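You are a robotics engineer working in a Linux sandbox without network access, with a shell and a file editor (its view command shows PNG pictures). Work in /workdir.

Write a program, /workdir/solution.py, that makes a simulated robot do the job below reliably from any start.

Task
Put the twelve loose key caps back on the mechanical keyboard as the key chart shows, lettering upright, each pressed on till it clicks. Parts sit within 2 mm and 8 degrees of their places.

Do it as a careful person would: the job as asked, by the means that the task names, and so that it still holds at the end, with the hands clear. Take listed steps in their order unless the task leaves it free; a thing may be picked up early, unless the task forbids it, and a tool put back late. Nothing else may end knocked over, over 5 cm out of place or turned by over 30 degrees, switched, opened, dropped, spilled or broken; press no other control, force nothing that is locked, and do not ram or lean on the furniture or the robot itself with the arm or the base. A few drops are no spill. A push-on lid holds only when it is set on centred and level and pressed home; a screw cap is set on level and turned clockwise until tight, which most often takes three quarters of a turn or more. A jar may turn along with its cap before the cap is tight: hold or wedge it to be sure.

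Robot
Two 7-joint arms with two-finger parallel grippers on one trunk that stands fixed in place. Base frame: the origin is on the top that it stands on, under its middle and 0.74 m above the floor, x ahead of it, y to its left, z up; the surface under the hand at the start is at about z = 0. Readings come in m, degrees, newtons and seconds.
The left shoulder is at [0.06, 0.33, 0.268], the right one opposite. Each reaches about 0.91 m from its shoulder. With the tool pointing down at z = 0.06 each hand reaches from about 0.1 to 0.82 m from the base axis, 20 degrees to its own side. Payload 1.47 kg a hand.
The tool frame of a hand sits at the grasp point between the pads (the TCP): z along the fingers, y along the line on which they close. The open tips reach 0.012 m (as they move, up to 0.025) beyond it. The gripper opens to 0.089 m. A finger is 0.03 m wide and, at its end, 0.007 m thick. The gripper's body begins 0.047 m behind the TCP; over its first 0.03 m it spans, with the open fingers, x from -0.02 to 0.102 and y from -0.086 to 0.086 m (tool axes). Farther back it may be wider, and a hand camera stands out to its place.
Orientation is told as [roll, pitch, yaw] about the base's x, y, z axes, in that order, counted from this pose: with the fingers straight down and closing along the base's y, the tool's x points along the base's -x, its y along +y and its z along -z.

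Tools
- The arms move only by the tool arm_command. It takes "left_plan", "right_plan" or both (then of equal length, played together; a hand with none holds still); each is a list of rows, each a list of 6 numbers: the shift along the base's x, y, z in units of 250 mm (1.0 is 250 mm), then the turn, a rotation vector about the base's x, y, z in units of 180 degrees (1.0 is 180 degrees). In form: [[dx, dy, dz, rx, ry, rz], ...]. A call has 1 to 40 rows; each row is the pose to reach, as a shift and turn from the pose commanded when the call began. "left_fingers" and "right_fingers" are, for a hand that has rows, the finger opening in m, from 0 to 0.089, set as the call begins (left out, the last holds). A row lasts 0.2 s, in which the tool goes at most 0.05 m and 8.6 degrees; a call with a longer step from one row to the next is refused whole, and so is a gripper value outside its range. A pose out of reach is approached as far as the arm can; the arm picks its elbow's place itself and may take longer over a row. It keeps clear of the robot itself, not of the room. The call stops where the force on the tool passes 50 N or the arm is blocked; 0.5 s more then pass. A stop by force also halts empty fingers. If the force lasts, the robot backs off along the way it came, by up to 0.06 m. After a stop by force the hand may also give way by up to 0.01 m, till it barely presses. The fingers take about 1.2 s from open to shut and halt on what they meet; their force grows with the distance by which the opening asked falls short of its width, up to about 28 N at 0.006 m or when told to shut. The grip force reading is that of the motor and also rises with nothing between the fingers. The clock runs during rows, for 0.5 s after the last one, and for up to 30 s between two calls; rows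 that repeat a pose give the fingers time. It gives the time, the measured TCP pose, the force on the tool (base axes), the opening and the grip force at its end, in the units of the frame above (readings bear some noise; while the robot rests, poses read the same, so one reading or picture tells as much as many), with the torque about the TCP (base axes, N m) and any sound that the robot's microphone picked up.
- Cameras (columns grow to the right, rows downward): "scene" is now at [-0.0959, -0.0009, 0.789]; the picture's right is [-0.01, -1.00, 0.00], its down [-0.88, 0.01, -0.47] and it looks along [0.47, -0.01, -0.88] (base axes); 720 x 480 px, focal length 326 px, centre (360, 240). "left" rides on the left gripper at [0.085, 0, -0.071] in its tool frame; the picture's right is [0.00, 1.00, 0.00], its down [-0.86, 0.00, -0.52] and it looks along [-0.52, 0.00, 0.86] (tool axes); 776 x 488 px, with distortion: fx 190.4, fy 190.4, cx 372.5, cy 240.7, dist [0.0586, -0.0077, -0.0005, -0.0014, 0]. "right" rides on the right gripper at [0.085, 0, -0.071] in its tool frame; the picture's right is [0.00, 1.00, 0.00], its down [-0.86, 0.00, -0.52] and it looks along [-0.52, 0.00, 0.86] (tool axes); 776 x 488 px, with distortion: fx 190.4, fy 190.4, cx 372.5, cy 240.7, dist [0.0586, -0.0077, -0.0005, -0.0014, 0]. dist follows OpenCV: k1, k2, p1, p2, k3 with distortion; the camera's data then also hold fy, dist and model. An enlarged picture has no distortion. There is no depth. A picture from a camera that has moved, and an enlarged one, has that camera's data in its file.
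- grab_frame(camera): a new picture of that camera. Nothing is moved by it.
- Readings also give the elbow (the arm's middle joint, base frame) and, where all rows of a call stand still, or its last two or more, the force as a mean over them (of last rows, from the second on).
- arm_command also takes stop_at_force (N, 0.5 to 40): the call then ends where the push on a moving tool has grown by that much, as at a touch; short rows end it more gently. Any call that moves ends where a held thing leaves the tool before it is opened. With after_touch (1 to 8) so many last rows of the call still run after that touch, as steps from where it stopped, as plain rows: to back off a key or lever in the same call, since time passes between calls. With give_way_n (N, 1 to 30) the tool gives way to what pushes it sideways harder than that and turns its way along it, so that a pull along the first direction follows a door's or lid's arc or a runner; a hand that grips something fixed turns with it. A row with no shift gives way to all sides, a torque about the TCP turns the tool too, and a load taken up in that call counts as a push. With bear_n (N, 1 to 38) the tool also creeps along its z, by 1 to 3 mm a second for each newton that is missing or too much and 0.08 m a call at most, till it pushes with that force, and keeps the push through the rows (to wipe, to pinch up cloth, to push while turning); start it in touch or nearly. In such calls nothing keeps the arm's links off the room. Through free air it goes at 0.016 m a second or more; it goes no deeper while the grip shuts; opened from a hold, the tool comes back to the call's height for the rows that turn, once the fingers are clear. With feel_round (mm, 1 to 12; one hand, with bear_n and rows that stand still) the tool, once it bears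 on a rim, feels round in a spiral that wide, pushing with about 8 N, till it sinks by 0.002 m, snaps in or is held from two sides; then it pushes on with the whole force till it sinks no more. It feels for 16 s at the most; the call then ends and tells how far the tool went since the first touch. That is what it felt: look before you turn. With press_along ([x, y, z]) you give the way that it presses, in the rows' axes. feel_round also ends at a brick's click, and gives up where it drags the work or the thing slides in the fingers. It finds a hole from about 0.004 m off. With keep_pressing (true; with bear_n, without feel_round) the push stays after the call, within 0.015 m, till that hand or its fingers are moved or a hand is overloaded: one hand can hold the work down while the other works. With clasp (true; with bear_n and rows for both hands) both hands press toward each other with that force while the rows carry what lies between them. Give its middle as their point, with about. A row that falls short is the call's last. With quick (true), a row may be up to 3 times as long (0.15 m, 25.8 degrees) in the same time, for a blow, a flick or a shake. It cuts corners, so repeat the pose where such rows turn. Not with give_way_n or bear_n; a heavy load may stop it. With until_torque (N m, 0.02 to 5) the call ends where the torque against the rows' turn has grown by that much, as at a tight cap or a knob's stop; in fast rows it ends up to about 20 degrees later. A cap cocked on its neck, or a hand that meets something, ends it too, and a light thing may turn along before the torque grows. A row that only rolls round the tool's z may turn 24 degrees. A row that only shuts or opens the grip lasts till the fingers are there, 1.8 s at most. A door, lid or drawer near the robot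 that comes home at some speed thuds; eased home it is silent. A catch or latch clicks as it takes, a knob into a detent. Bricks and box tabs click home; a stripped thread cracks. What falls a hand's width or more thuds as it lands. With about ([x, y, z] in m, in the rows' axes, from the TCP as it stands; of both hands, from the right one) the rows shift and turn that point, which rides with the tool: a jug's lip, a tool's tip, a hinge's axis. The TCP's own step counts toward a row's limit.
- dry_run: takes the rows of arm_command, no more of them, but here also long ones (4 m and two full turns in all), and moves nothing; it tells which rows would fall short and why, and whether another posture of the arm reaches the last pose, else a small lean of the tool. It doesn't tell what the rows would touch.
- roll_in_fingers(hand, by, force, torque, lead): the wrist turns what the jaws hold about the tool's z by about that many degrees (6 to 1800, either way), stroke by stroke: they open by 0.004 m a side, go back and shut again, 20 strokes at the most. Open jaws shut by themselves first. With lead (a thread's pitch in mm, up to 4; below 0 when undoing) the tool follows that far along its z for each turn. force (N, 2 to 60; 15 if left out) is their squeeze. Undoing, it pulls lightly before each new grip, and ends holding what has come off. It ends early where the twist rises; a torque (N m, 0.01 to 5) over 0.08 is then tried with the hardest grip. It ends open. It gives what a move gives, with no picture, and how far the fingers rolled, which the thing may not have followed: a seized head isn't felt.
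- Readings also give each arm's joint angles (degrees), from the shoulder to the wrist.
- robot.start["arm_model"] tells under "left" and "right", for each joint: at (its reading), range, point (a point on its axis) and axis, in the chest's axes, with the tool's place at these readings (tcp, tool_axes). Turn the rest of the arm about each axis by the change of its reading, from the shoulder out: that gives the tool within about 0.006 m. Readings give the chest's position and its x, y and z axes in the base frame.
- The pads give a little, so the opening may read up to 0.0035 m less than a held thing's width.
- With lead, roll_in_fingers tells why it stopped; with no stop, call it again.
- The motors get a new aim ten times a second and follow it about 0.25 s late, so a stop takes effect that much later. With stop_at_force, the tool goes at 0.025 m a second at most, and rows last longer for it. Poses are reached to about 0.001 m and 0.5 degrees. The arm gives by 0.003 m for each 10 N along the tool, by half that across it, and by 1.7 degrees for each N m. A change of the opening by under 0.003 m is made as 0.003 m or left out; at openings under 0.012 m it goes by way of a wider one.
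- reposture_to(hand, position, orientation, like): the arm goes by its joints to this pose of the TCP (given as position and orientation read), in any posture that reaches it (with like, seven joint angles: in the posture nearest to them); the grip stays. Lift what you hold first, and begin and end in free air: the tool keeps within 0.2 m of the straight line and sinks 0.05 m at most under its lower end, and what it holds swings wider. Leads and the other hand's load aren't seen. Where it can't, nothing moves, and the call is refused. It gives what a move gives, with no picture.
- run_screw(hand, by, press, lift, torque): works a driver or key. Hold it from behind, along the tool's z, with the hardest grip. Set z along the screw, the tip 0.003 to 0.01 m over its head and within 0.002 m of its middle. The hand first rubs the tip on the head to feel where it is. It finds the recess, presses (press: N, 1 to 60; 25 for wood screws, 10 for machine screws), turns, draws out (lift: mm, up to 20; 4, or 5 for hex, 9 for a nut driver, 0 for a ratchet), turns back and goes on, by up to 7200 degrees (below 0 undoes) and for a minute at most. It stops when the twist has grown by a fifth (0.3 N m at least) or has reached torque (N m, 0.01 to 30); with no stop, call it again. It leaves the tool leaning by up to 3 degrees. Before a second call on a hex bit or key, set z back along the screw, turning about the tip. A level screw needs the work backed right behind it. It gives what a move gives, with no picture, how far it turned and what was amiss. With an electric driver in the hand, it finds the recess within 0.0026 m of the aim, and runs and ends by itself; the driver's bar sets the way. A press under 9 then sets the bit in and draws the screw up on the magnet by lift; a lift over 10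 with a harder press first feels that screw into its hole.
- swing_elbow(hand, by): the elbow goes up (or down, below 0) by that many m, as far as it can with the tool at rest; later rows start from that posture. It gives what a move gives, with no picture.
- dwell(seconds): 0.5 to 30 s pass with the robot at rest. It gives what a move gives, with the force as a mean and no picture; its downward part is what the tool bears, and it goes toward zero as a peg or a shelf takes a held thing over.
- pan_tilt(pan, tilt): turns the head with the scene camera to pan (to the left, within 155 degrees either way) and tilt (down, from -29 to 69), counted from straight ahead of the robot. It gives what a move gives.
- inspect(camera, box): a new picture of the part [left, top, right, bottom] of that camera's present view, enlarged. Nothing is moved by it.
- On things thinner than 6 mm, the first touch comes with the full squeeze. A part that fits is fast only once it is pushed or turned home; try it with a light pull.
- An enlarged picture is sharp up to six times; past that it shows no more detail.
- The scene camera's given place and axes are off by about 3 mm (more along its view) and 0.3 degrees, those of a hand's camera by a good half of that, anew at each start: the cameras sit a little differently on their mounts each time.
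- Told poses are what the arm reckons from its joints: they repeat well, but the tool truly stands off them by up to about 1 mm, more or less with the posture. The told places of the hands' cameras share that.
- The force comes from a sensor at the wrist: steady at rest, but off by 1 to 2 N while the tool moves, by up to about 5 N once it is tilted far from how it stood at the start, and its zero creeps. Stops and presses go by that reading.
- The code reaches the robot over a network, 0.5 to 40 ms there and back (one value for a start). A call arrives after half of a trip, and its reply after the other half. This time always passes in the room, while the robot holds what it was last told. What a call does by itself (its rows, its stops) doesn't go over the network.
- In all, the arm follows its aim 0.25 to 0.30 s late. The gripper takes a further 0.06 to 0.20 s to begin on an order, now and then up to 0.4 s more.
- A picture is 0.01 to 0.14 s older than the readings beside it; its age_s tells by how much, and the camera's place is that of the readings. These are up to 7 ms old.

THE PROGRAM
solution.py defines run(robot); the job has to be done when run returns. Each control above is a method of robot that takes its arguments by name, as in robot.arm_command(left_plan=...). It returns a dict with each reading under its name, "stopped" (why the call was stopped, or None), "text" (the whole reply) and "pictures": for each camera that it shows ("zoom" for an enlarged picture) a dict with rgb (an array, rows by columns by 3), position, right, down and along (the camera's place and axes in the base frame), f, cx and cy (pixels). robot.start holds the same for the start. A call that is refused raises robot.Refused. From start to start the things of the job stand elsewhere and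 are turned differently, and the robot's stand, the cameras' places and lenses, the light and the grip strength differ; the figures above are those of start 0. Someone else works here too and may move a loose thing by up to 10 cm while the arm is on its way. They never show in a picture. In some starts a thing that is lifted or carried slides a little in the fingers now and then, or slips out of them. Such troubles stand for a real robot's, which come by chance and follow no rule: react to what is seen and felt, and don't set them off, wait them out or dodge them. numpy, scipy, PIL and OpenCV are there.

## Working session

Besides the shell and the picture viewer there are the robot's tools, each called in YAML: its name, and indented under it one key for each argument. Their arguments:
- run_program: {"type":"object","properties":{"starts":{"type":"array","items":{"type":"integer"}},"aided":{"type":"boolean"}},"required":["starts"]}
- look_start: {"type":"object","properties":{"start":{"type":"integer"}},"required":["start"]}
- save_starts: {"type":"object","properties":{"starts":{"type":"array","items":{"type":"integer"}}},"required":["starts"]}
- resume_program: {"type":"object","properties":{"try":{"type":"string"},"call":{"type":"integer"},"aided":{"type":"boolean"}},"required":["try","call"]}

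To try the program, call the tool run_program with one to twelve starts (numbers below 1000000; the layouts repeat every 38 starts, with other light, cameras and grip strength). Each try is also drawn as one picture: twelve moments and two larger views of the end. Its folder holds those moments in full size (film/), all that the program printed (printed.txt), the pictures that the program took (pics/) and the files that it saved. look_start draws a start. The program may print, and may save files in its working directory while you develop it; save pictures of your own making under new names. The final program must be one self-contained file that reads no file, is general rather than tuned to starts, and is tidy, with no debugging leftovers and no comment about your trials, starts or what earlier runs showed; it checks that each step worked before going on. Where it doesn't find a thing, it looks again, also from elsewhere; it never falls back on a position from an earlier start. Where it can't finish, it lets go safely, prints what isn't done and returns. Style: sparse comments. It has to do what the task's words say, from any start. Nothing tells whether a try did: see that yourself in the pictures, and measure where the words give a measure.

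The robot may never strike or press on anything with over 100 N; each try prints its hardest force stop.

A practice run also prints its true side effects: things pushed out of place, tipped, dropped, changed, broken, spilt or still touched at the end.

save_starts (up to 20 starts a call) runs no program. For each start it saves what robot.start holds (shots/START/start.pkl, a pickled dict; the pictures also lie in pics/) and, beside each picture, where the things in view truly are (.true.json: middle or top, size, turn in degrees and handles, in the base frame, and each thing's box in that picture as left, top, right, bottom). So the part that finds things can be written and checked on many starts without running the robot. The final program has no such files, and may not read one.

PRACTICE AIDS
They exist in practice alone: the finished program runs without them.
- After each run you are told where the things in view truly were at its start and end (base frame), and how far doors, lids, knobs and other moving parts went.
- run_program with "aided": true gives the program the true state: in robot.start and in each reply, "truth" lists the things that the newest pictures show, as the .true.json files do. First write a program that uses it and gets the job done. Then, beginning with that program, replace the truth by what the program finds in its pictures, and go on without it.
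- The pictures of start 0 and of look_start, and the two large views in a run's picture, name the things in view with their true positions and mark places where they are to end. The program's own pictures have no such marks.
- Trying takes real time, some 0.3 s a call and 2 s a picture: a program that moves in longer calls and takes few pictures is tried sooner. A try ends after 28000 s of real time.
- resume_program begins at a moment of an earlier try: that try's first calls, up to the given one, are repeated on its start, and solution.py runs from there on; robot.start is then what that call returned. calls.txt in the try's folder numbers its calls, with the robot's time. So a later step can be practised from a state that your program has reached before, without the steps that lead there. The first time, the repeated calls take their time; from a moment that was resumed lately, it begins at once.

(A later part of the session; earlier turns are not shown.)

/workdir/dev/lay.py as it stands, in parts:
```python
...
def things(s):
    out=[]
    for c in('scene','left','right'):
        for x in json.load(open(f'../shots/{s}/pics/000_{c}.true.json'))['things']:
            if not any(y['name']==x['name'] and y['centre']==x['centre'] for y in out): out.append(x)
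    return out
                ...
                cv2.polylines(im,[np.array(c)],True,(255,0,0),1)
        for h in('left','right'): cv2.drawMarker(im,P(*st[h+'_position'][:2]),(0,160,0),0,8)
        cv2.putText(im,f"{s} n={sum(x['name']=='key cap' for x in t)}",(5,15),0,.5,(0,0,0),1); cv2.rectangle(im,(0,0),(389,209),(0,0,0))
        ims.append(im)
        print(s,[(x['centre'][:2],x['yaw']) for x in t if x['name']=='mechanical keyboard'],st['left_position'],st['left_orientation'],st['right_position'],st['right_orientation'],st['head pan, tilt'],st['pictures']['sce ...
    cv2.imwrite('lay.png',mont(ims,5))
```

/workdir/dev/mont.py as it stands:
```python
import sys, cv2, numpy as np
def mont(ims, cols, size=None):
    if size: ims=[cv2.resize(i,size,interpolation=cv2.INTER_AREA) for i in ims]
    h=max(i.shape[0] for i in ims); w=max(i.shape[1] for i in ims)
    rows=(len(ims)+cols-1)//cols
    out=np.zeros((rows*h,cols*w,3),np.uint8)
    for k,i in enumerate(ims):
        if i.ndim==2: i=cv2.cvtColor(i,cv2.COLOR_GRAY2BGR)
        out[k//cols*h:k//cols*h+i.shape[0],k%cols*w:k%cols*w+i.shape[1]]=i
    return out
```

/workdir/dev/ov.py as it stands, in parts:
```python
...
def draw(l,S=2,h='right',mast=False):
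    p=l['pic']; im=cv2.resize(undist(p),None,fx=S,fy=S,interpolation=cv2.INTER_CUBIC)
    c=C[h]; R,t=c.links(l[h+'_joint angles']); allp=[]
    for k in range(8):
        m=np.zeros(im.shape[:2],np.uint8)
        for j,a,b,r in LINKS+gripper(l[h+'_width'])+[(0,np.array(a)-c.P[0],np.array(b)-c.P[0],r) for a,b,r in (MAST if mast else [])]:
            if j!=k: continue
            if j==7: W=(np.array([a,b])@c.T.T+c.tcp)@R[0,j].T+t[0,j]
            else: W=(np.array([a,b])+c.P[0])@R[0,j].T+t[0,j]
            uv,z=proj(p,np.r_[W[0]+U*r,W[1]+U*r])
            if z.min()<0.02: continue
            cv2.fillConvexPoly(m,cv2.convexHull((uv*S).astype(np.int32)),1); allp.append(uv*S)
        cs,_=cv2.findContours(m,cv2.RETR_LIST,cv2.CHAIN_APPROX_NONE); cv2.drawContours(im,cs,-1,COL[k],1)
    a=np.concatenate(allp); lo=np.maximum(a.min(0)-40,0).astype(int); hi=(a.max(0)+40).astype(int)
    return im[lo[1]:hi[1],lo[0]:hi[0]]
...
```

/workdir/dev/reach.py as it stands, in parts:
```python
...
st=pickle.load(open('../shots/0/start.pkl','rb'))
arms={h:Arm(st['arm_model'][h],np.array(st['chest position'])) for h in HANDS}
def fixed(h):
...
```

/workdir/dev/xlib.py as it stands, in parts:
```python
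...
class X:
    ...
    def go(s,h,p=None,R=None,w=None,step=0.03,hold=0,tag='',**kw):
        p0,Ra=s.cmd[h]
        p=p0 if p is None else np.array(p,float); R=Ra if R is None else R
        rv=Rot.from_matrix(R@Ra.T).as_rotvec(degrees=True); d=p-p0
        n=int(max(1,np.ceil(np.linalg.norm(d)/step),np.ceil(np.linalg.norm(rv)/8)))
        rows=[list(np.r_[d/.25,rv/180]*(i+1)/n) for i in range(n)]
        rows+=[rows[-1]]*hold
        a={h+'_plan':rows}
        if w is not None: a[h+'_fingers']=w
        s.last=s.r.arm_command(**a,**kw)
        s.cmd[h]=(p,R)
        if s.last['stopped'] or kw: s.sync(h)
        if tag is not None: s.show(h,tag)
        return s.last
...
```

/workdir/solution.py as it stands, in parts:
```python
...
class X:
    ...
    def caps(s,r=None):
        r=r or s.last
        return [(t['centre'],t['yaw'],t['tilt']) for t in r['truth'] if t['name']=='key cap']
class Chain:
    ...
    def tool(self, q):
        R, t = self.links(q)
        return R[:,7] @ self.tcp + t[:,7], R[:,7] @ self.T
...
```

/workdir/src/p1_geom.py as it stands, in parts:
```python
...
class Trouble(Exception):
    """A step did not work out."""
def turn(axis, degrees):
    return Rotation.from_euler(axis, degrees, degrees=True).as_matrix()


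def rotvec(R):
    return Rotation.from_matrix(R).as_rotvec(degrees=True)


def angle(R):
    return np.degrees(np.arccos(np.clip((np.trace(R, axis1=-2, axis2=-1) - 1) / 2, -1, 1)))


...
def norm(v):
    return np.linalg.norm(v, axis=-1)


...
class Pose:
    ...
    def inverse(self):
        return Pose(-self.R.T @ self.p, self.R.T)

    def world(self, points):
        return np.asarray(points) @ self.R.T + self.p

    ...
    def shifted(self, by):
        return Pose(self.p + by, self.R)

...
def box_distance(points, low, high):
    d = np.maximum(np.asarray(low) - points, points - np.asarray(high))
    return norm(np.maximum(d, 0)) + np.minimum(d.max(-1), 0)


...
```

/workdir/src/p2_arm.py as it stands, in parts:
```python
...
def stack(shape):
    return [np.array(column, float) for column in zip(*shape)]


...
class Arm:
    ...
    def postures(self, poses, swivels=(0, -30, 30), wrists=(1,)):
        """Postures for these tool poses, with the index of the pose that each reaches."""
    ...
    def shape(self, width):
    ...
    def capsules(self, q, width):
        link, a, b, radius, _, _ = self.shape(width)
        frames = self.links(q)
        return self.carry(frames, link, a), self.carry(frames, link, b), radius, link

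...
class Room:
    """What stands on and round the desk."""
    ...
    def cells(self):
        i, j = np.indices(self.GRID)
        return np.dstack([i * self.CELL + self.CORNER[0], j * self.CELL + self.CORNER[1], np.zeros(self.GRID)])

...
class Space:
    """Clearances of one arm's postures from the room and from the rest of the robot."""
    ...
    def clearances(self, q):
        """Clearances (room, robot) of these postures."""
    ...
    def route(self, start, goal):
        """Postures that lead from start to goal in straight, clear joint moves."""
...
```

View /workdir/dev/a.png

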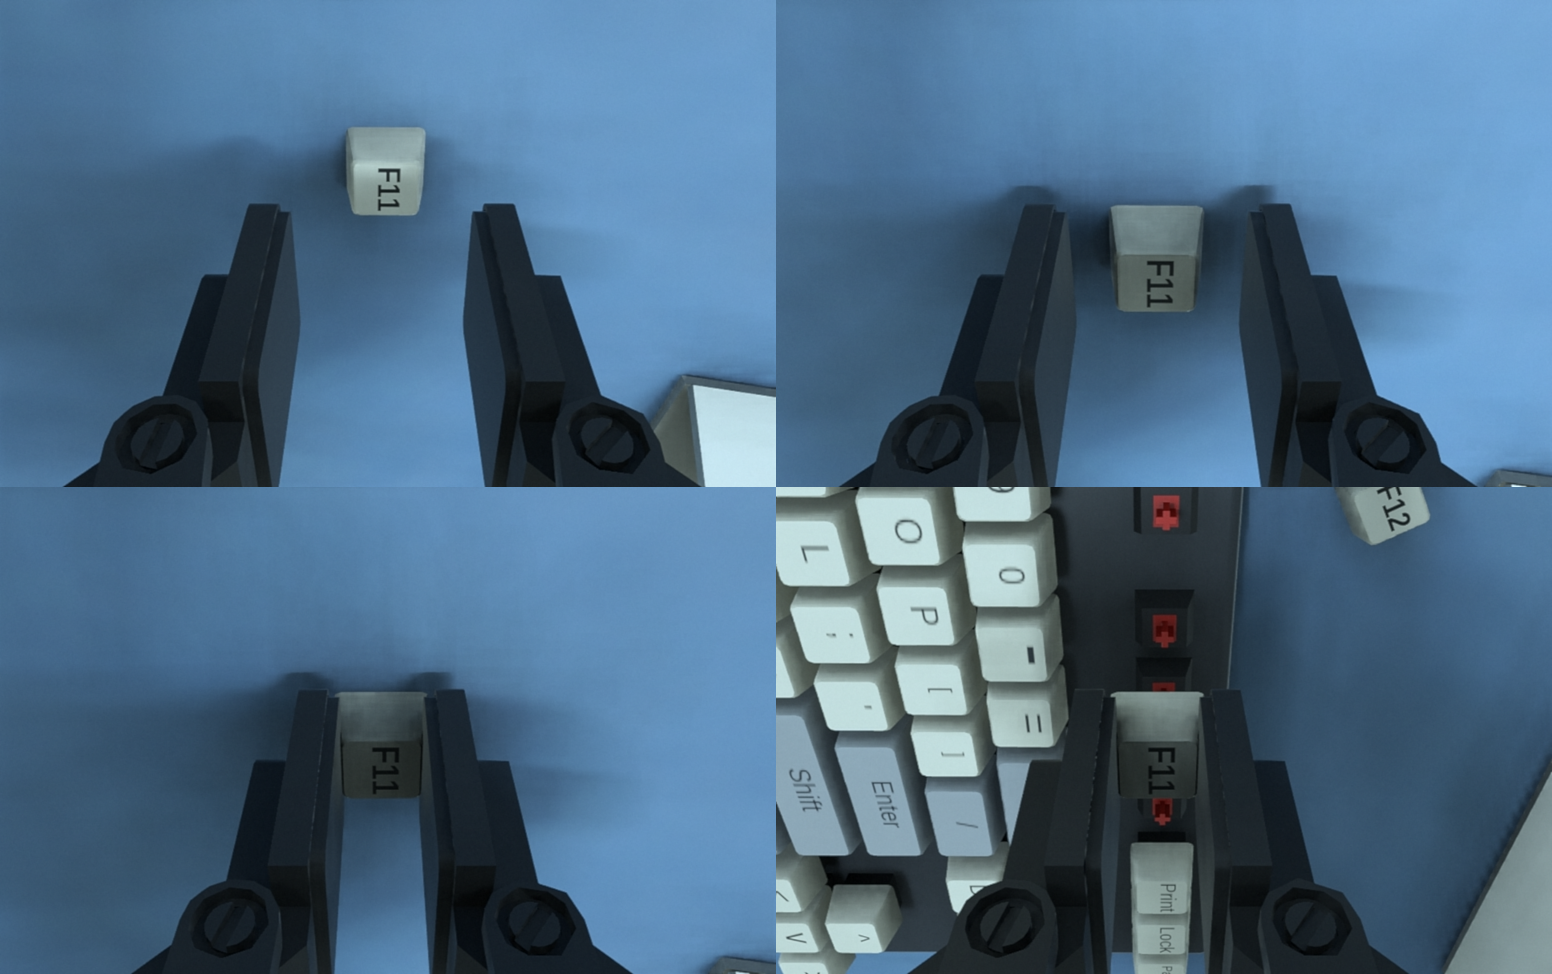

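```bash
cd /workdir; cat > src/p3_rig.py <<'EOF'


# ---------------------------------------------------------------- the robot's controls

class View:
    """A picture together with its camera."""

    def __init__(self, picture, offset=(0, 0, 0)):
        self.rgb = np.ascontiguousarray(picture["rgb"], np.uint8)
        R = Rotation.from_matrix(np.c_[picture["right"], picture["down"], picture["along"]]).as_matrix()
        self.eye = Pose(picture["position"] + R @ offset, R)
        self.focal = np.array([picture["f"], picture.get("fy", picture["f"])])
        self.centre = np.array([picture["cx"], picture["cy"]]) - 0.5
        self.lens = picture.get("dist") or [0] * 5
        self.size = np.array(self.rgb.shape[1::-1])

    def project(self, points):
        local = self.eye.local(points)
        x, y = np.moveaxis(local[..., :2] / np.maximum(local[..., 2:], 1e-4), -1, 0)
        k1, k2, p1, p2, _ = self.lens
        r2 = np.minimum(x * x + y * y, 5.5)
        bend = 1 + k1 * r2 + k2 * r2 * r2
        bent = np.stack([x * (bend + 2 * p1 * y) + p2 * (r2 + 2 * x * x),
                         y * (bend + 2 * p2 * x) + p1 * (r2 + 2 * y * y)], -1)
        return np.where(local[..., 2:] > 1e-3, bent * self.focal + self.centre, -1e4)

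    def shows(self, points, border=2):
        pixels = self.project(points)
        return ((pixels >= border) & (pixels <= self.size - 1 - border)).all(-1)

    def sample(self, points, image=None):
        """The picture's values at a grid of points."""
        pixels = np.clip(self.project(points), -1e4, 1e4).astype(np.float32)
        return cv2.remap(self.rgb if image is None else image, pixels[..., 0], pixels[..., 1], cv2.INTER_LINEAR,
                         borderMode=cv2.BORDER_REPLICATE)

    def rays(self, pixels):
        """Directions of these pixels of an enlarged picture."""
        flat = (np.asarray(pixels) - self.centre) / self.focal
        return np.concatenate([flat, np.ones_like(flat[..., :1])], -1) @ self.eye.R.T

    def on_level(self, pixels, z):
        rays = self.rays(pixels)
        return self.eye.p + rays * (z - self.eye.p[2]) / np.minimum(rays[..., 2:], -1e-6)


class Rig:
    """The robot's controls, in terms of poses."""

    def __init__(self, robot):
        self.robot, self.state = robot, robot.start
        chest = np.array(robot.start["chest position"])
        self.arms = {hand: Arm(robot.start["arm_model"][hand], chest) for hand in HANDS}
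        self.aim = {hand: self.pose(hand) for hand in HANDS}
        self.plain = {name: View(picture) for name, picture in robot.start["pictures"].items()}
        self.mounts = {hand: self.pose(hand).inverse() * self.plain[hand].eye for hand in HANDS}
        self.offsets = {name: np.zeros(3) for name in self.plain}

    def pose(self, hand):
        R = Rotation.from_euler("xyz", self.state[hand + "_orientation"], degrees=True).as_matrix()
        return Pose(np.array(self.state[hand + "_position"], float), R @ TOOL_DOWN)

    def joints(self, hand):
        return np.array(self.state[hand + "_joint angles"], float)

    def width(self, hand):
        return self.state[hand + "_width"]

    def force(self, hand):
        return np.array(self.state[hand + "_force"], float)

    def body(self, hand):
        """Capsules of everything on the robot but this hand's arm."""
        other = HANDS[hand == "left"]
        a, b, radius, _ = self.arms[other].capsules(self.joints(other), self.width(other))
        return [np.r_[x, y] for x, y in zip((a[0], b[0], radius), stack(MAST_SHAPE + HEAD_SHAPE))]

    def move(self, hand, goal, step=0.03, rest=0, fingers=None, **options):
        """Moves the tool in a straight line; tells why it stopped short, if it did."""
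        aim = self.aim[hand]
        shift, swing = goal.p - aim.p, rotvec(goal.R @ aim.R.T)
        count = int(np.clip(np.ceil(max(norm(shift) / step, norm(swing) / 7)), 1, 40 - rest))
        rows = np.minimum(np.arange(1, count + rest + 1) / count, 1)[:, None] * np.r_[shift / 0.25, swing / 180]
        if fingers is not None:
            options[hand + "_fingers"] = fingers
        self.state = self.robot.arm_command(**{hand + "_plan": rows.tolist()}, **options)
        stopped = self.state["stopped"]
        self.aim[hand] = self.pose(hand) if stopped or norm(self.pose(hand).p - goal.p) > 0.012 else goal
        return stopped

    def shift(self, hand, by, **options):
        return self.move(hand, self.aim[hand].shifted(by), **options)

    def grip(self, hand, width):
        self.move(hand, self.aim[hand], rest=2 + int(abs(width - self.width(hand)) / 0.013), fingers=width)

    def settle(self, hand, goal, within=0.0002):
        for _ in range(3):
            now, aim = self.pose(hand), self.aim[hand]
            if norm(goal.p - now.p) < within and angle(goal.R @ now.R.T) < 0.6:
                break
            self.move(hand, Pose(aim.p + goal.p - now.p, goal.R @ now.R.T @ aim.R), rest=1)

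    def reposture(self, hand, q, goal):
        orientation = Rotation.from_matrix(goal.R @ TOOL_DOWN).as_euler("xyz", degrees=True)
        try:
            self.state = self.robot.reposture_to(hand=hand, position=goal.p.tolist(),
                                                 orientation=orientation.tolist(), like=q.tolist())
        except self.robot.Refused as refusal:
            raise Trouble(f"the {hand} arm finds no way: {refusal}") from None
        self.aim[hand] = self.pose(hand) if self.state["stopped"] else goal
        return self.state["stopped"]

    def turn_head(self, pan, tilt):
        self.state = self.robot.pan_tilt(pan=float(pan), tilt=float(tilt))
        self.plain["scene"] = self.look("scene")

    def camera(self, name):
        """The plain view's camera as it stands now."""
        if name in HANDS:
            self.plain[name].eye = self.pose(name) * self.mounts[name]
        return self.plain[name]

    def look(self, name):
        return View(self.robot.grab_frame(camera=name)["pictures"][name], self.offsets[name])

    def enlarge(self, name, box):
        reply = self.robot.inspect(camera=name, box=[int(round(x)) for x in box])
        return View(reply["pictures"]["zoom"], self.offsets[name])

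    def look_at(self, name, points):
        """An enlarged picture that holds these points."""
        camera = self.camera(name)
        pixels = camera.project(np.reshape(points, (-1, 3)))
        low, high = pixels.min(0), pixels.max(0)
        half = camera.size / 2 * np.clip(((high - low + 8) / camera.size).max(), 1 / 6, 1)
        middle = np.clip((low + high) / 2, half, camera.size - half)
        return self.enlarge(name, np.r_[middle - half, middle + half])
EOF
cd dev; python3 - <<'EOF'
from lay import things
import numpy as np
for s in range(38):
    T=things(s); c=np.array([t['centre'][:2] for t in T if t['name']=='key cap']); kb=[t['centre'][:2] for t in T if t['name']=='mechanical keyboard']
    print(s,len(c),kb,round(min(np.linalg.norm(c-[.06,y],axis=1).min() for y in(.33,-.33)),3),round(np.linalg.norm(c,axis=1).min(),3))
EOF
```

```text
0 12 [[0.18, 0.05]] 0.091 0.158
1 12 [[0.23, -0.05]] 0.116 0.159
2 12 [[0.23, 0.0]] 0.101 0.183
3 12 [] 0.142 0.188
4 11 [[0.28, -0.3]] 0.173 0.163
5 11 [[0.18, 0.05]] 0.078 0.092
6 12 [] 0.126 0.177
7 12 [[0.23, 0.05]] 0.102 0.154
8 12 [[0.23, 0.05]] 0.126 0.076
9 12 [] 0.121 0.202
10 11 [[0.23, 0.05]] 0.119 0.097
11 12 [[0.28, -0.4]] 0.098 0.233
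12 11 [[0.23, -0.05]] 0.087 0.146
13 12 [] 0.118 0.153
14 12 [] 0.131 0.208
15 12 [[0.28, -0.3]] 0.101 0.215
16 12 [] 0.14 0.159
17 12 [] 0.132 0.179
18 12 [[0.23, 0.05]] 0.107 0.114
19 11 [[0.28, -0.3]] 0.126 0.167
20 12 [[0.28, -0.3]] 0.141 0.157
21 12 [] 0.114 0.105
22 11 [[0.28, -0.3]] 0.111 0.294
23 11 [[0.23, -0.05]] 0.113 0.113
24 12 [[0.23, -0.05]] 0.112 0.133
25 12 [[0.23, 0.05]] 0.094 0.136
26 12 [] 0.103 0.135
27 11 [[0.23, -0.25]] 0.088 0.151
28 11 [[0.23, -0.05]] 0.119 0.182
29 12 [] 0.217 0.137
30 12 [] 0.089 0.177
31 12 [] 0.145 0.126
32 12 [[0.23, 0.0]] 0.12 0.078
33 11 [[0.23, 0.05]] 0.171 0.099
34 12 [[0.23, -0.15]] 0.073 0.116
35 12 [[0.28, -0.3]] 0.076 0.165
36 12 [[0.23, -0.15]] 0.106 0.145
37 12 [[0.28, -0.3]] 0.158 0.106
```

```bash
cd /workdir/dev; cat > truthlib.py <<'EOF'
import pickle,time
np.set_printoptions(precision=4,suppress=True,linewidth=200)
def down(yaw): return turn('z',yaw)@TOOL_DOWN
class Exp:
    def __init__(s,robot,T):
        s.rig=Rig(robot); s.robot=robot; s.room=Room(); s.log=[]
        s.caps=[Pose.flat(*t['centre'][:2],t['yaw']) for t in T if t['name']=='key cap']
        for t in T:
            if t['name']=='mechanical keyboard': s.room.keyboard=Pose.flat(*t['centre'][:2],t['yaw'])
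            if t['name']=='key chart': s.room.chart=Pose.flat(*t['centre'][:2],t['yaw'])
        k=s.room.keyboard.p
        s.room.walls=[(np.array([1.,0]),k[0]+.465),(np.array([0,-1.]),-k[1]+.59)]
        c=s.room.cells()
        s.room.clutter=np.maximum(box_distance(c,[k[0]-.12,k[1]+.52,-1],[k[0]+.4,k[1]+1,1]),0)
    def space(s,h,w=None,skip=None):
        return Space(s.rig.arms[h],s.room,w or s.rig.width(h),s.rig.body(h),[c.p+UP*.006 for c in s.caps if c is not skip])
    def travel(s,h,q,goal=None):
        t0=time.time(); r=s.space(h).route(s.rig.joints(h),q)
        if r is None: print('no route',h,s.rig.joints(h),q); return False
        t1=time.time()
        for i,n in enumerate(r):
            try: st=s.rig.reposture(h,n,goal if goal is not None and i==len(r)-1 else s.rig.arms[h].tool(n))
            except Trouble as e: print(e,n); return False
            if st: print('stopped',st); return False
        print('travel',h,len(r),round(t1-t0,1),'off',np.abs(s.rig.joints(h)-q).max().round(1),'t',s.rig.state['t'])
        return True
    def park(s,h): return s.travel(h,np.array([0,0,0,60,0,120,0.])*s.rig.arms[h].sign)
    def goto(s,h,poses,margin=0.02):
        a=s.rig.arms[h]; q,ix=a.postures(poses)
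        if not len(q): return None
        r,b=s.space(h).clearances(q); ok=(r>0.003)&(b>margin)
        if not ok.any(): return None
        j=np.where(ok,norm(q-s.rig.joints(h)),1e9).argmin()
        return ix[j] if s.travel(h,q[j],poses[ix[j]]) else None
    def keep(s,tag,h,v):
        s.log.append(dict(tag=tag,hand=h,rgb=v.rgb,eye=(v.eye.p,v.eye.R),focal=v.focal,centre=v.centre,lens=v.lens,tool=(s.rig.pose(h).p,s.rig.pose(h).R) if h in HANDS else None,width=s.rig.width(h) if h in HANDS else None))
    def save(s): pickle.dump(s.log,open('log.pkl','wb'))
EOF
cat > mk.py <<'EOF'
import sys,json
from lay import things
e=sys.argv[1]; starts=[int(x) for x in sys.argv[2:]]
T={s:[{k:t[k] for k in('name','centre','yaw')} for t in things(s) if t['name'] in('key cap','key chart','mechanical keyboard')] for s in starts}
import pickle
key={s:pickle.load(open(f'../shots/{s}/start.pkl','rb'))['pictures']['scene']['position'] for s in starts}
src=''.join(open(f'../src/{p}.py').read() for p in('p1_geom','p2_arm','p3_rig'))
src+='\n'+open('truthlib.py').read()+f'\nTRUTH={T!r}\nKEY={key!r}\n'
src+='def which(robot): return min(KEY,key=lambda s:norm(np.array(KEY[s])-robot.start["pictures"]["scene"]["position"]))\n'+open(e).read()
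open('../solution.py','w').write(src)
EOF
cat > e6.py <<'EOF'
def run(robot):
    x=Exp(robot,TRUTH[which(robot)]); rig=x.rig
    for h in HANDS: x.park(h)
    left=list(range(len(x.caps)))
    for h in HANDS:
        rig.grip(h,0.028)
        for i in list(left):
            c=x.caps[i]
            if (c.p[1]>-0.05)!=(h=='left') and h=='left': continue
            poses=[Pose(c.p+UP*0.065-down(c.yaw+a)@[0.085,0,0],down(c.yaw+a)) for a in(0,90,180,270)]
            if x.goto(h,poses) is None: print('skip',i); continue
            left.remove(i)
            x.keep(('top',i),h,rig.look_at(h,c.p+UP*0.012))
            R=rig.aim[h].R
            if not rig.move(h,Pose(c.p+UP*0.06,R),rest=1): x.keep(('pre',i),h,rig.look_at(h,c.p+UP*0.006))
            rig.shift(h,UP*0.05)
        x.park(h)
    k=x.room.keyboard
    for h in HANDS:
        for yaw in (0,180,90,270):
            for n in (1,10):
                s=k.world([SLOT_X[n],ROW_Y,STEM_Z]); R=down(k.yaw+yaw)
                if x.goto(h,[Pose(s+UP*0.07-R@[0.085,0,0],R)]) is None: continue
                x.keep(('stem',yaw,n),h,rig.look_at(h,s))
                if yaw in(0,180):
                    rig.move(h,Pose(s+UP*0.07,R),rest=1); x.keep(('hover',yaw,n),h,rig.look_at(h,s))
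                    x.keep(('wide',yaw,n),h,rig.look_at(h,k.world([[SLOT_X[0]-.03,ROW_Y,.03],[SLOT_X[11]+.03,ROW_Y,.03]])))
        x.park(h)
    x.save()
EOF
python3 mk.py e6.py 37
```

```text
(no output)
```

run_program:
  starts: [37]
  aided: true

```text
start 37: the program crashed; ended at 0 s after 0 calls; force stops 0; side effects: none; picture: runs/011_start37/film.png
truly, at the start (base frame, m): key cap middle [0.28, 0.0, 0.006], turned 3.0 degrees; key cap middle [0.205, -0.046, 0.006], turned -111.0 degrees; key cap middle [0.395, -0.522, 0.006], turned 29.0 degrees; key cap middle [0.1, -0.648, 0.006], turned -26.0 degrees; key cap middle [0.207, -0.662, 0.006], turned -65.0 degrees; key cap middle [0.329, -0.051, 0.006], turned -124.0 degrees; key cap middle [0.277, -0.524, 0.006], turned -72.0 degrees; key cap middle [0.109, -0.18, 0.006], turned 114.0 degrees; key cap middle [0.074, -0.076, 0.006], turned 132.0 degrees; key cap middle [0.232, -0.086, 0.006], turned -168.0 degrees; key cap middle [0.351, -0.704, 0.006], turned 121.0 degrees; key cap middle [0.272, -0.679, 0.006], turned -24.0 degrees; key chart middle [0.54, -0.261, 0.089], turned -71.0 degrees; mechanical keyboard middle [0.28, -0.3, 0.018], turned -90.0 degrees
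truly, at the end (base frame, m): key cap middle [0.28, 0.0, 0.006], turned 3.0 degrees; key cap middle [0.205, -0.046, 0.006], turned -111.0 degrees; key cap middle [0.395, -0.522, 0.006], turned 29.0 degrees; key cap middle [0.1, -0.648, 0.006], turned -26.0 degrees; key cap middle [0.207, -0.662, 0.006], turned -65.0 degrees; key cap middle [0.329, -0.051, 0.006], turned -124.0 degrees; key cap middle [0.277, -0.524, 0.006], turned -72.0 degrees; key cap middle [0.109, -0.18, 0.006], turned 114.0 degrees; key cap middle [0.074, -0.076, 0.006], turned 132.0 degrees; key cap middle [0.232, -0.086, 0.006], turned -168.0 degrees; key cap middle [0.351, -0.704, 0.006], turned 121.0 degrees; key cap middle [0.272, -0.679, 0.006], turned -24.0 degrees; key chart middle [0.54, -0.261, 0.089], turned -71.0 degrees; mechanical keyboard middle [0.28, -0.3, 0.018], turned -90.0 degrees
Traceback (most recent call last):
  File "solution.py", line 591, in <module>
    KEY={37: array([-0.1071, -0.0348,  0.7883])}
             ^^^^^
NameError: name 'array' is not defined. Did you forget to import 'array'?
```

```bash
cd /workdir/dev; sed -i "s/\['scene'\]\['position'\] for s in starts/['scene']['position'].tolist() for s in starts/" mk.py; python3 - <<'EOF'
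import pickle
st=pickle.load(open('../shots/37/start.pkl','rb'))
print({k:type(v) for k,v in st['pictures']['left'].items()}); print({k:type(v) for k,v in st.items()})
EOF
sed -i 's/self.lens = picture.get("dist") or \[0\] \* 5/self.lens = picture.get("dist", np.zeros(5))/' ../src/p3_rig.py; python3 mk.py e6.py 37
```

```text
{'position': <class 'numpy.ndarray'>, 'right': <class 'numpy.ndarray'>, 'down': <class 'numpy.ndarray'>, 'along': <class 'numpy.ndarray'>, 'f': <class 'float'>, 'cx': <class 'float'>, 'cy': <class 'float'>, 'fy': <class 'float'>, 'dist': <class 'numpy.ndarray'>, 'model': <class 'str'>, 'age_s': <class 'float'>, 'rgb': <class 'numpy.ndarray'>}
{'stopped': <class 'NoneType'>, 'text': <class 'str'>, 't': <class 'float'>, 'left_position': <class 'list'>, 'left_orientation': <class 'list'>, 'left_force': <class 'list'>, 'left_ft_torque': <class 'list'>, 'left_width': <class 'float'>, 'left_grasp_force': <class 'float'>, 'left_joint angles': <class 'list'>, 'left_elbow': <class 'list'>, 'right_position': <class 'list'>, 'right_orientation': <class 'list'>, 'right_force': <class 'list'>, 'right_ft_torque': <class 'list'>, 'right_width': <class 'float'>, 'right_grasp_force': <class 'float'>, 'right_joint angles': <class 'list'>, 'right_elbow': <class 'list'>, 'chest position': <class 'list'>, 'chest axes': <class 'list'>, 'head pan, tilt': <class 'list'>, 'pictures': <class 'dict'>, 'arm_model': <class 'dict'>}
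```

run_program:
  starts: [37]
  aided: true

```text
start 37: the program ran to its end; ended at 134 s after 118 calls; force stops 0; side effects: none; picture: runs/012_start37/film.png
truly, at the start (base frame, m): key cap middle [0.28, 0.0, 0.006], turned 3.0 degrees; key cap middle [0.205, -0.046, 0.006], turned -111.0 degrees; key cap middle [0.395, -0.522, 0.006], turned 29.0 degrees; key cap middle [0.1, -0.648, 0.006], turned -26.0 degrees; key cap middle [0.207, -0.662, 0.006], turned -65.0 degrees; key cap middle [0.329, -0.051, 0.006], turned -124.0 degrees; key cap middle [0.277, -0.524, 0.006], turned -72.0 degrees; key cap middle [0.109, -0.18, 0.006], turned 114.0 degrees; key cap middle [0.074, -0.076, 0.006], turned 132.0 degrees; key cap middle [0.232, -0.086, 0.006], turned -168.0 degrees; key cap middle [0.351, -0.704, 0.006], turned 121.0 degrees; key cap middle [0.272, -0.679, 0.006], turned -24.0 degrees; key chart middle [0.54, -0.261, 0.089], turned -71.0 degrees; mechanical keyboard middle [0.28, -0.3, 0.018], turned -90.0 degrees
truly, at the end (base frame, m): key cap middle [0.28, 0.0, 0.006], turned 3.0 degrees; key cap middle [0.205, -0.046, 0.006], turned -111.0 degrees; key cap middle [0.395, -0.522, 0.006], turned 29.0 degrees; key cap middle [0.1, -0.648, 0.006], turned -26.0 degrees; key cap middle [0.207, -0.662, 0.006], turned -65.0 degrees; key cap middle [0.329, -0.051, 0.006], turned -124.0 degrees; key cap middle [0.277, -0.524, 0.006], turned -72.0 degrees; key cap middle [0.109, -0.18, 0.006], turned 114.0 degrees; key cap middle [0.074, -0.076, 0.006], turned 132.0 degrees; key cap middle [0.232, -0.086, 0.006], turned -168.0 degrees; key cap middle [0.351, -0.704, 0.006], turned 121.0 degrees; key cap middle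 [0.272, -0.679, 0.006], turned -24.0 degrees
travel left 1 0.0 off 11.7 t 3.5
travel right 1 0.0 off 11.8 t 6.2
travel left 1 0.0 off 4.1 t 11.6
travel left 1 0.0 off 2.6 t 15.1
travel left 1 0.0 off 21.9 t 19.8
travel right 1 0.0 off 1.4 t 25.3
travel right 1 0.0 off 0.2 t 29.1
travel right 1 0.0 off 0.3 t 32.9
travel right 1 0.0 off 3.4 t 37.5
travel right 2 0.1 off 0.6 t 42.9
travel right 1 0.0 off 1.7 t 48.0
travel right 1 0.0 off 4.1 t 53.5
travel right 1 0.0 off 1.6 t 57.3
travel right 1 0.0 off 8.6 t 62.7
travel right 1 0.0 off 0.7 t 66.5
travel right 1 0.0 off 1.8 t 71.3
travel left 1 0.0 off 1.7 t 74.9
travel left 1 0.0 off 1.4 t 80.4
travel left 1 0.0 off 1.7 t 83.4
travel left 2 0.2 off 0.2 t 88.7
travel left 1 0.0 off 2.9 t 93.0
travel left 1 0.0 off 5.5 t 95.2
travel right 1 0.0 off 0.7 t 98.0
travel right 1 0.0 off 0.3 t 101.7
travel right 1 0.0 off 0.9 t 108.9
travel right 1 0.0 off 0.9 t 111.5
travel right 1 0.0 off 4.7 t 118.3
travel right 2 0.1 off 2.2 t 126.4
travel right 1 0.0 off 3.2 t 129.6
travel right 1 0.0 off 1.8 t 131.4
travel right 1 0.0 off 3.2 t 134.4
```

```bash
cd /workdir/dev; cat > load.py <<'EOF'
import pickle,glob
exec(''.join(open(f'/workdir/src/{p}.py').read() for p in('p1_geom','p2_arm','p3_rig')))
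from mont import mont
np.set_printoptions(precision=4,suppress=True,linewidth=200)
def views(run):
    out=[]
    for e in pickle.load(open(glob.glob(f'/workdir/runs/{run}*/log.pkl')[0],'rb')):
        v=View.__new__(View); v.rgb=e['rgb']; v.eye=Pose(*e['eye']); v.focal=e['focal']; v.centre=e['centre']; v.lens=e['lens']; v.size=np.array(v.rgb.shape[1::-1])
        v.tag=e['tag']; v.hand=e['hand']; v.tool=e['tool'] and Pose(*e['tool']); v.width=e['width']; out.append(v)
    return out
def save(name,im): cv2.imwrite(name,im[...,::-1] if im.ndim==3 else im)
EOF
python3 - <<'EOF'
exec(open('load.py').read())
from lay import things
V=views('012'); print([(v.tag,v.hand) for v in V])
caps=[Pose.flat(*t['centre'][:2],t['yaw']) for t in things(37) if t['name']=='key cap']
g=np.linspace(-.015,.015,301); X,Y=np.meshgrid(g,-g)
ims=[v.sample(caps[v.tag[1]].world(np.dstack([X,Y,X*0+.0117]))) for v in V if v.tag[0]=='top']+[v.sample(caps[v.tag[1]].world(np.dstack([X,Y,X*0+.0117]))) for v in V if v.tag[0]=='pre']
save('a.png',mont(ims,6))
EOF
```

```text
[(('top', 0), 'left'), (('pre', 0), 'left'), (('top', 1), 'left'), (('pre', 1), 'left'), (('top', 2), 'right'), (('pre', 2), 'right'), (('top', 3), 'right'), (('pre', 3), 'right'), (('top', 4), 'right'), (('pre', 4), 'right'), (('top', 5), 'right'), (('pre', 5), 'right'), (('top', 6), 'right'), (('pre', 6), 'right'), (('top', 7), 'right'), (('pre', 7), 'right'), (('top', 8), 'right'), (('pre', 8), 'right'), (('top', 9), 'right'), (('pre', 9), 'right'), (('top', 10), 'right'), (('pre', 10), 'right'), (('top', 11), 'right'), (('pre', 11), 'right'), (('stem', 0, 1), 'left'), (('hover', 0, 1), 'left'), (('wide', 0, 1), 'left'), (('stem', 180, 1), 'left'), (('hover', 180, 1), 'left'), (('wide', 180, 1), 'left'), (('stem', 180, 10), 'left'),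 (('hover', 180, 10), 'left'), (('wide', 180, 10), 'left'), (('stem', 90, 1), 'left'), (('stem', 270, 1), 'left'), (('stem', 0, 1), 'right'), (('hover', 0, 1), 'right'), (('wide', 0, 1), 'right'), (('stem', 0, 10), 'right'), (('hover', 0, 10), 'right'), (('wide', 0, 10), 'right'), (('stem', 180, 1), 'right'), (('hover', 180, 1), 'right'), (('wide', 180, 1), 'right'), (('stem', 180, 10), 'right'), (('hover', 180, 10), 'right'), (('wide', 180, 10), 'right'), (('stem', 90, 1), 'right'), (('stem', 90, 10), 'right'), (('stem', 270, 1), 'right'), (('stem', 270, 10), 'right')]
```

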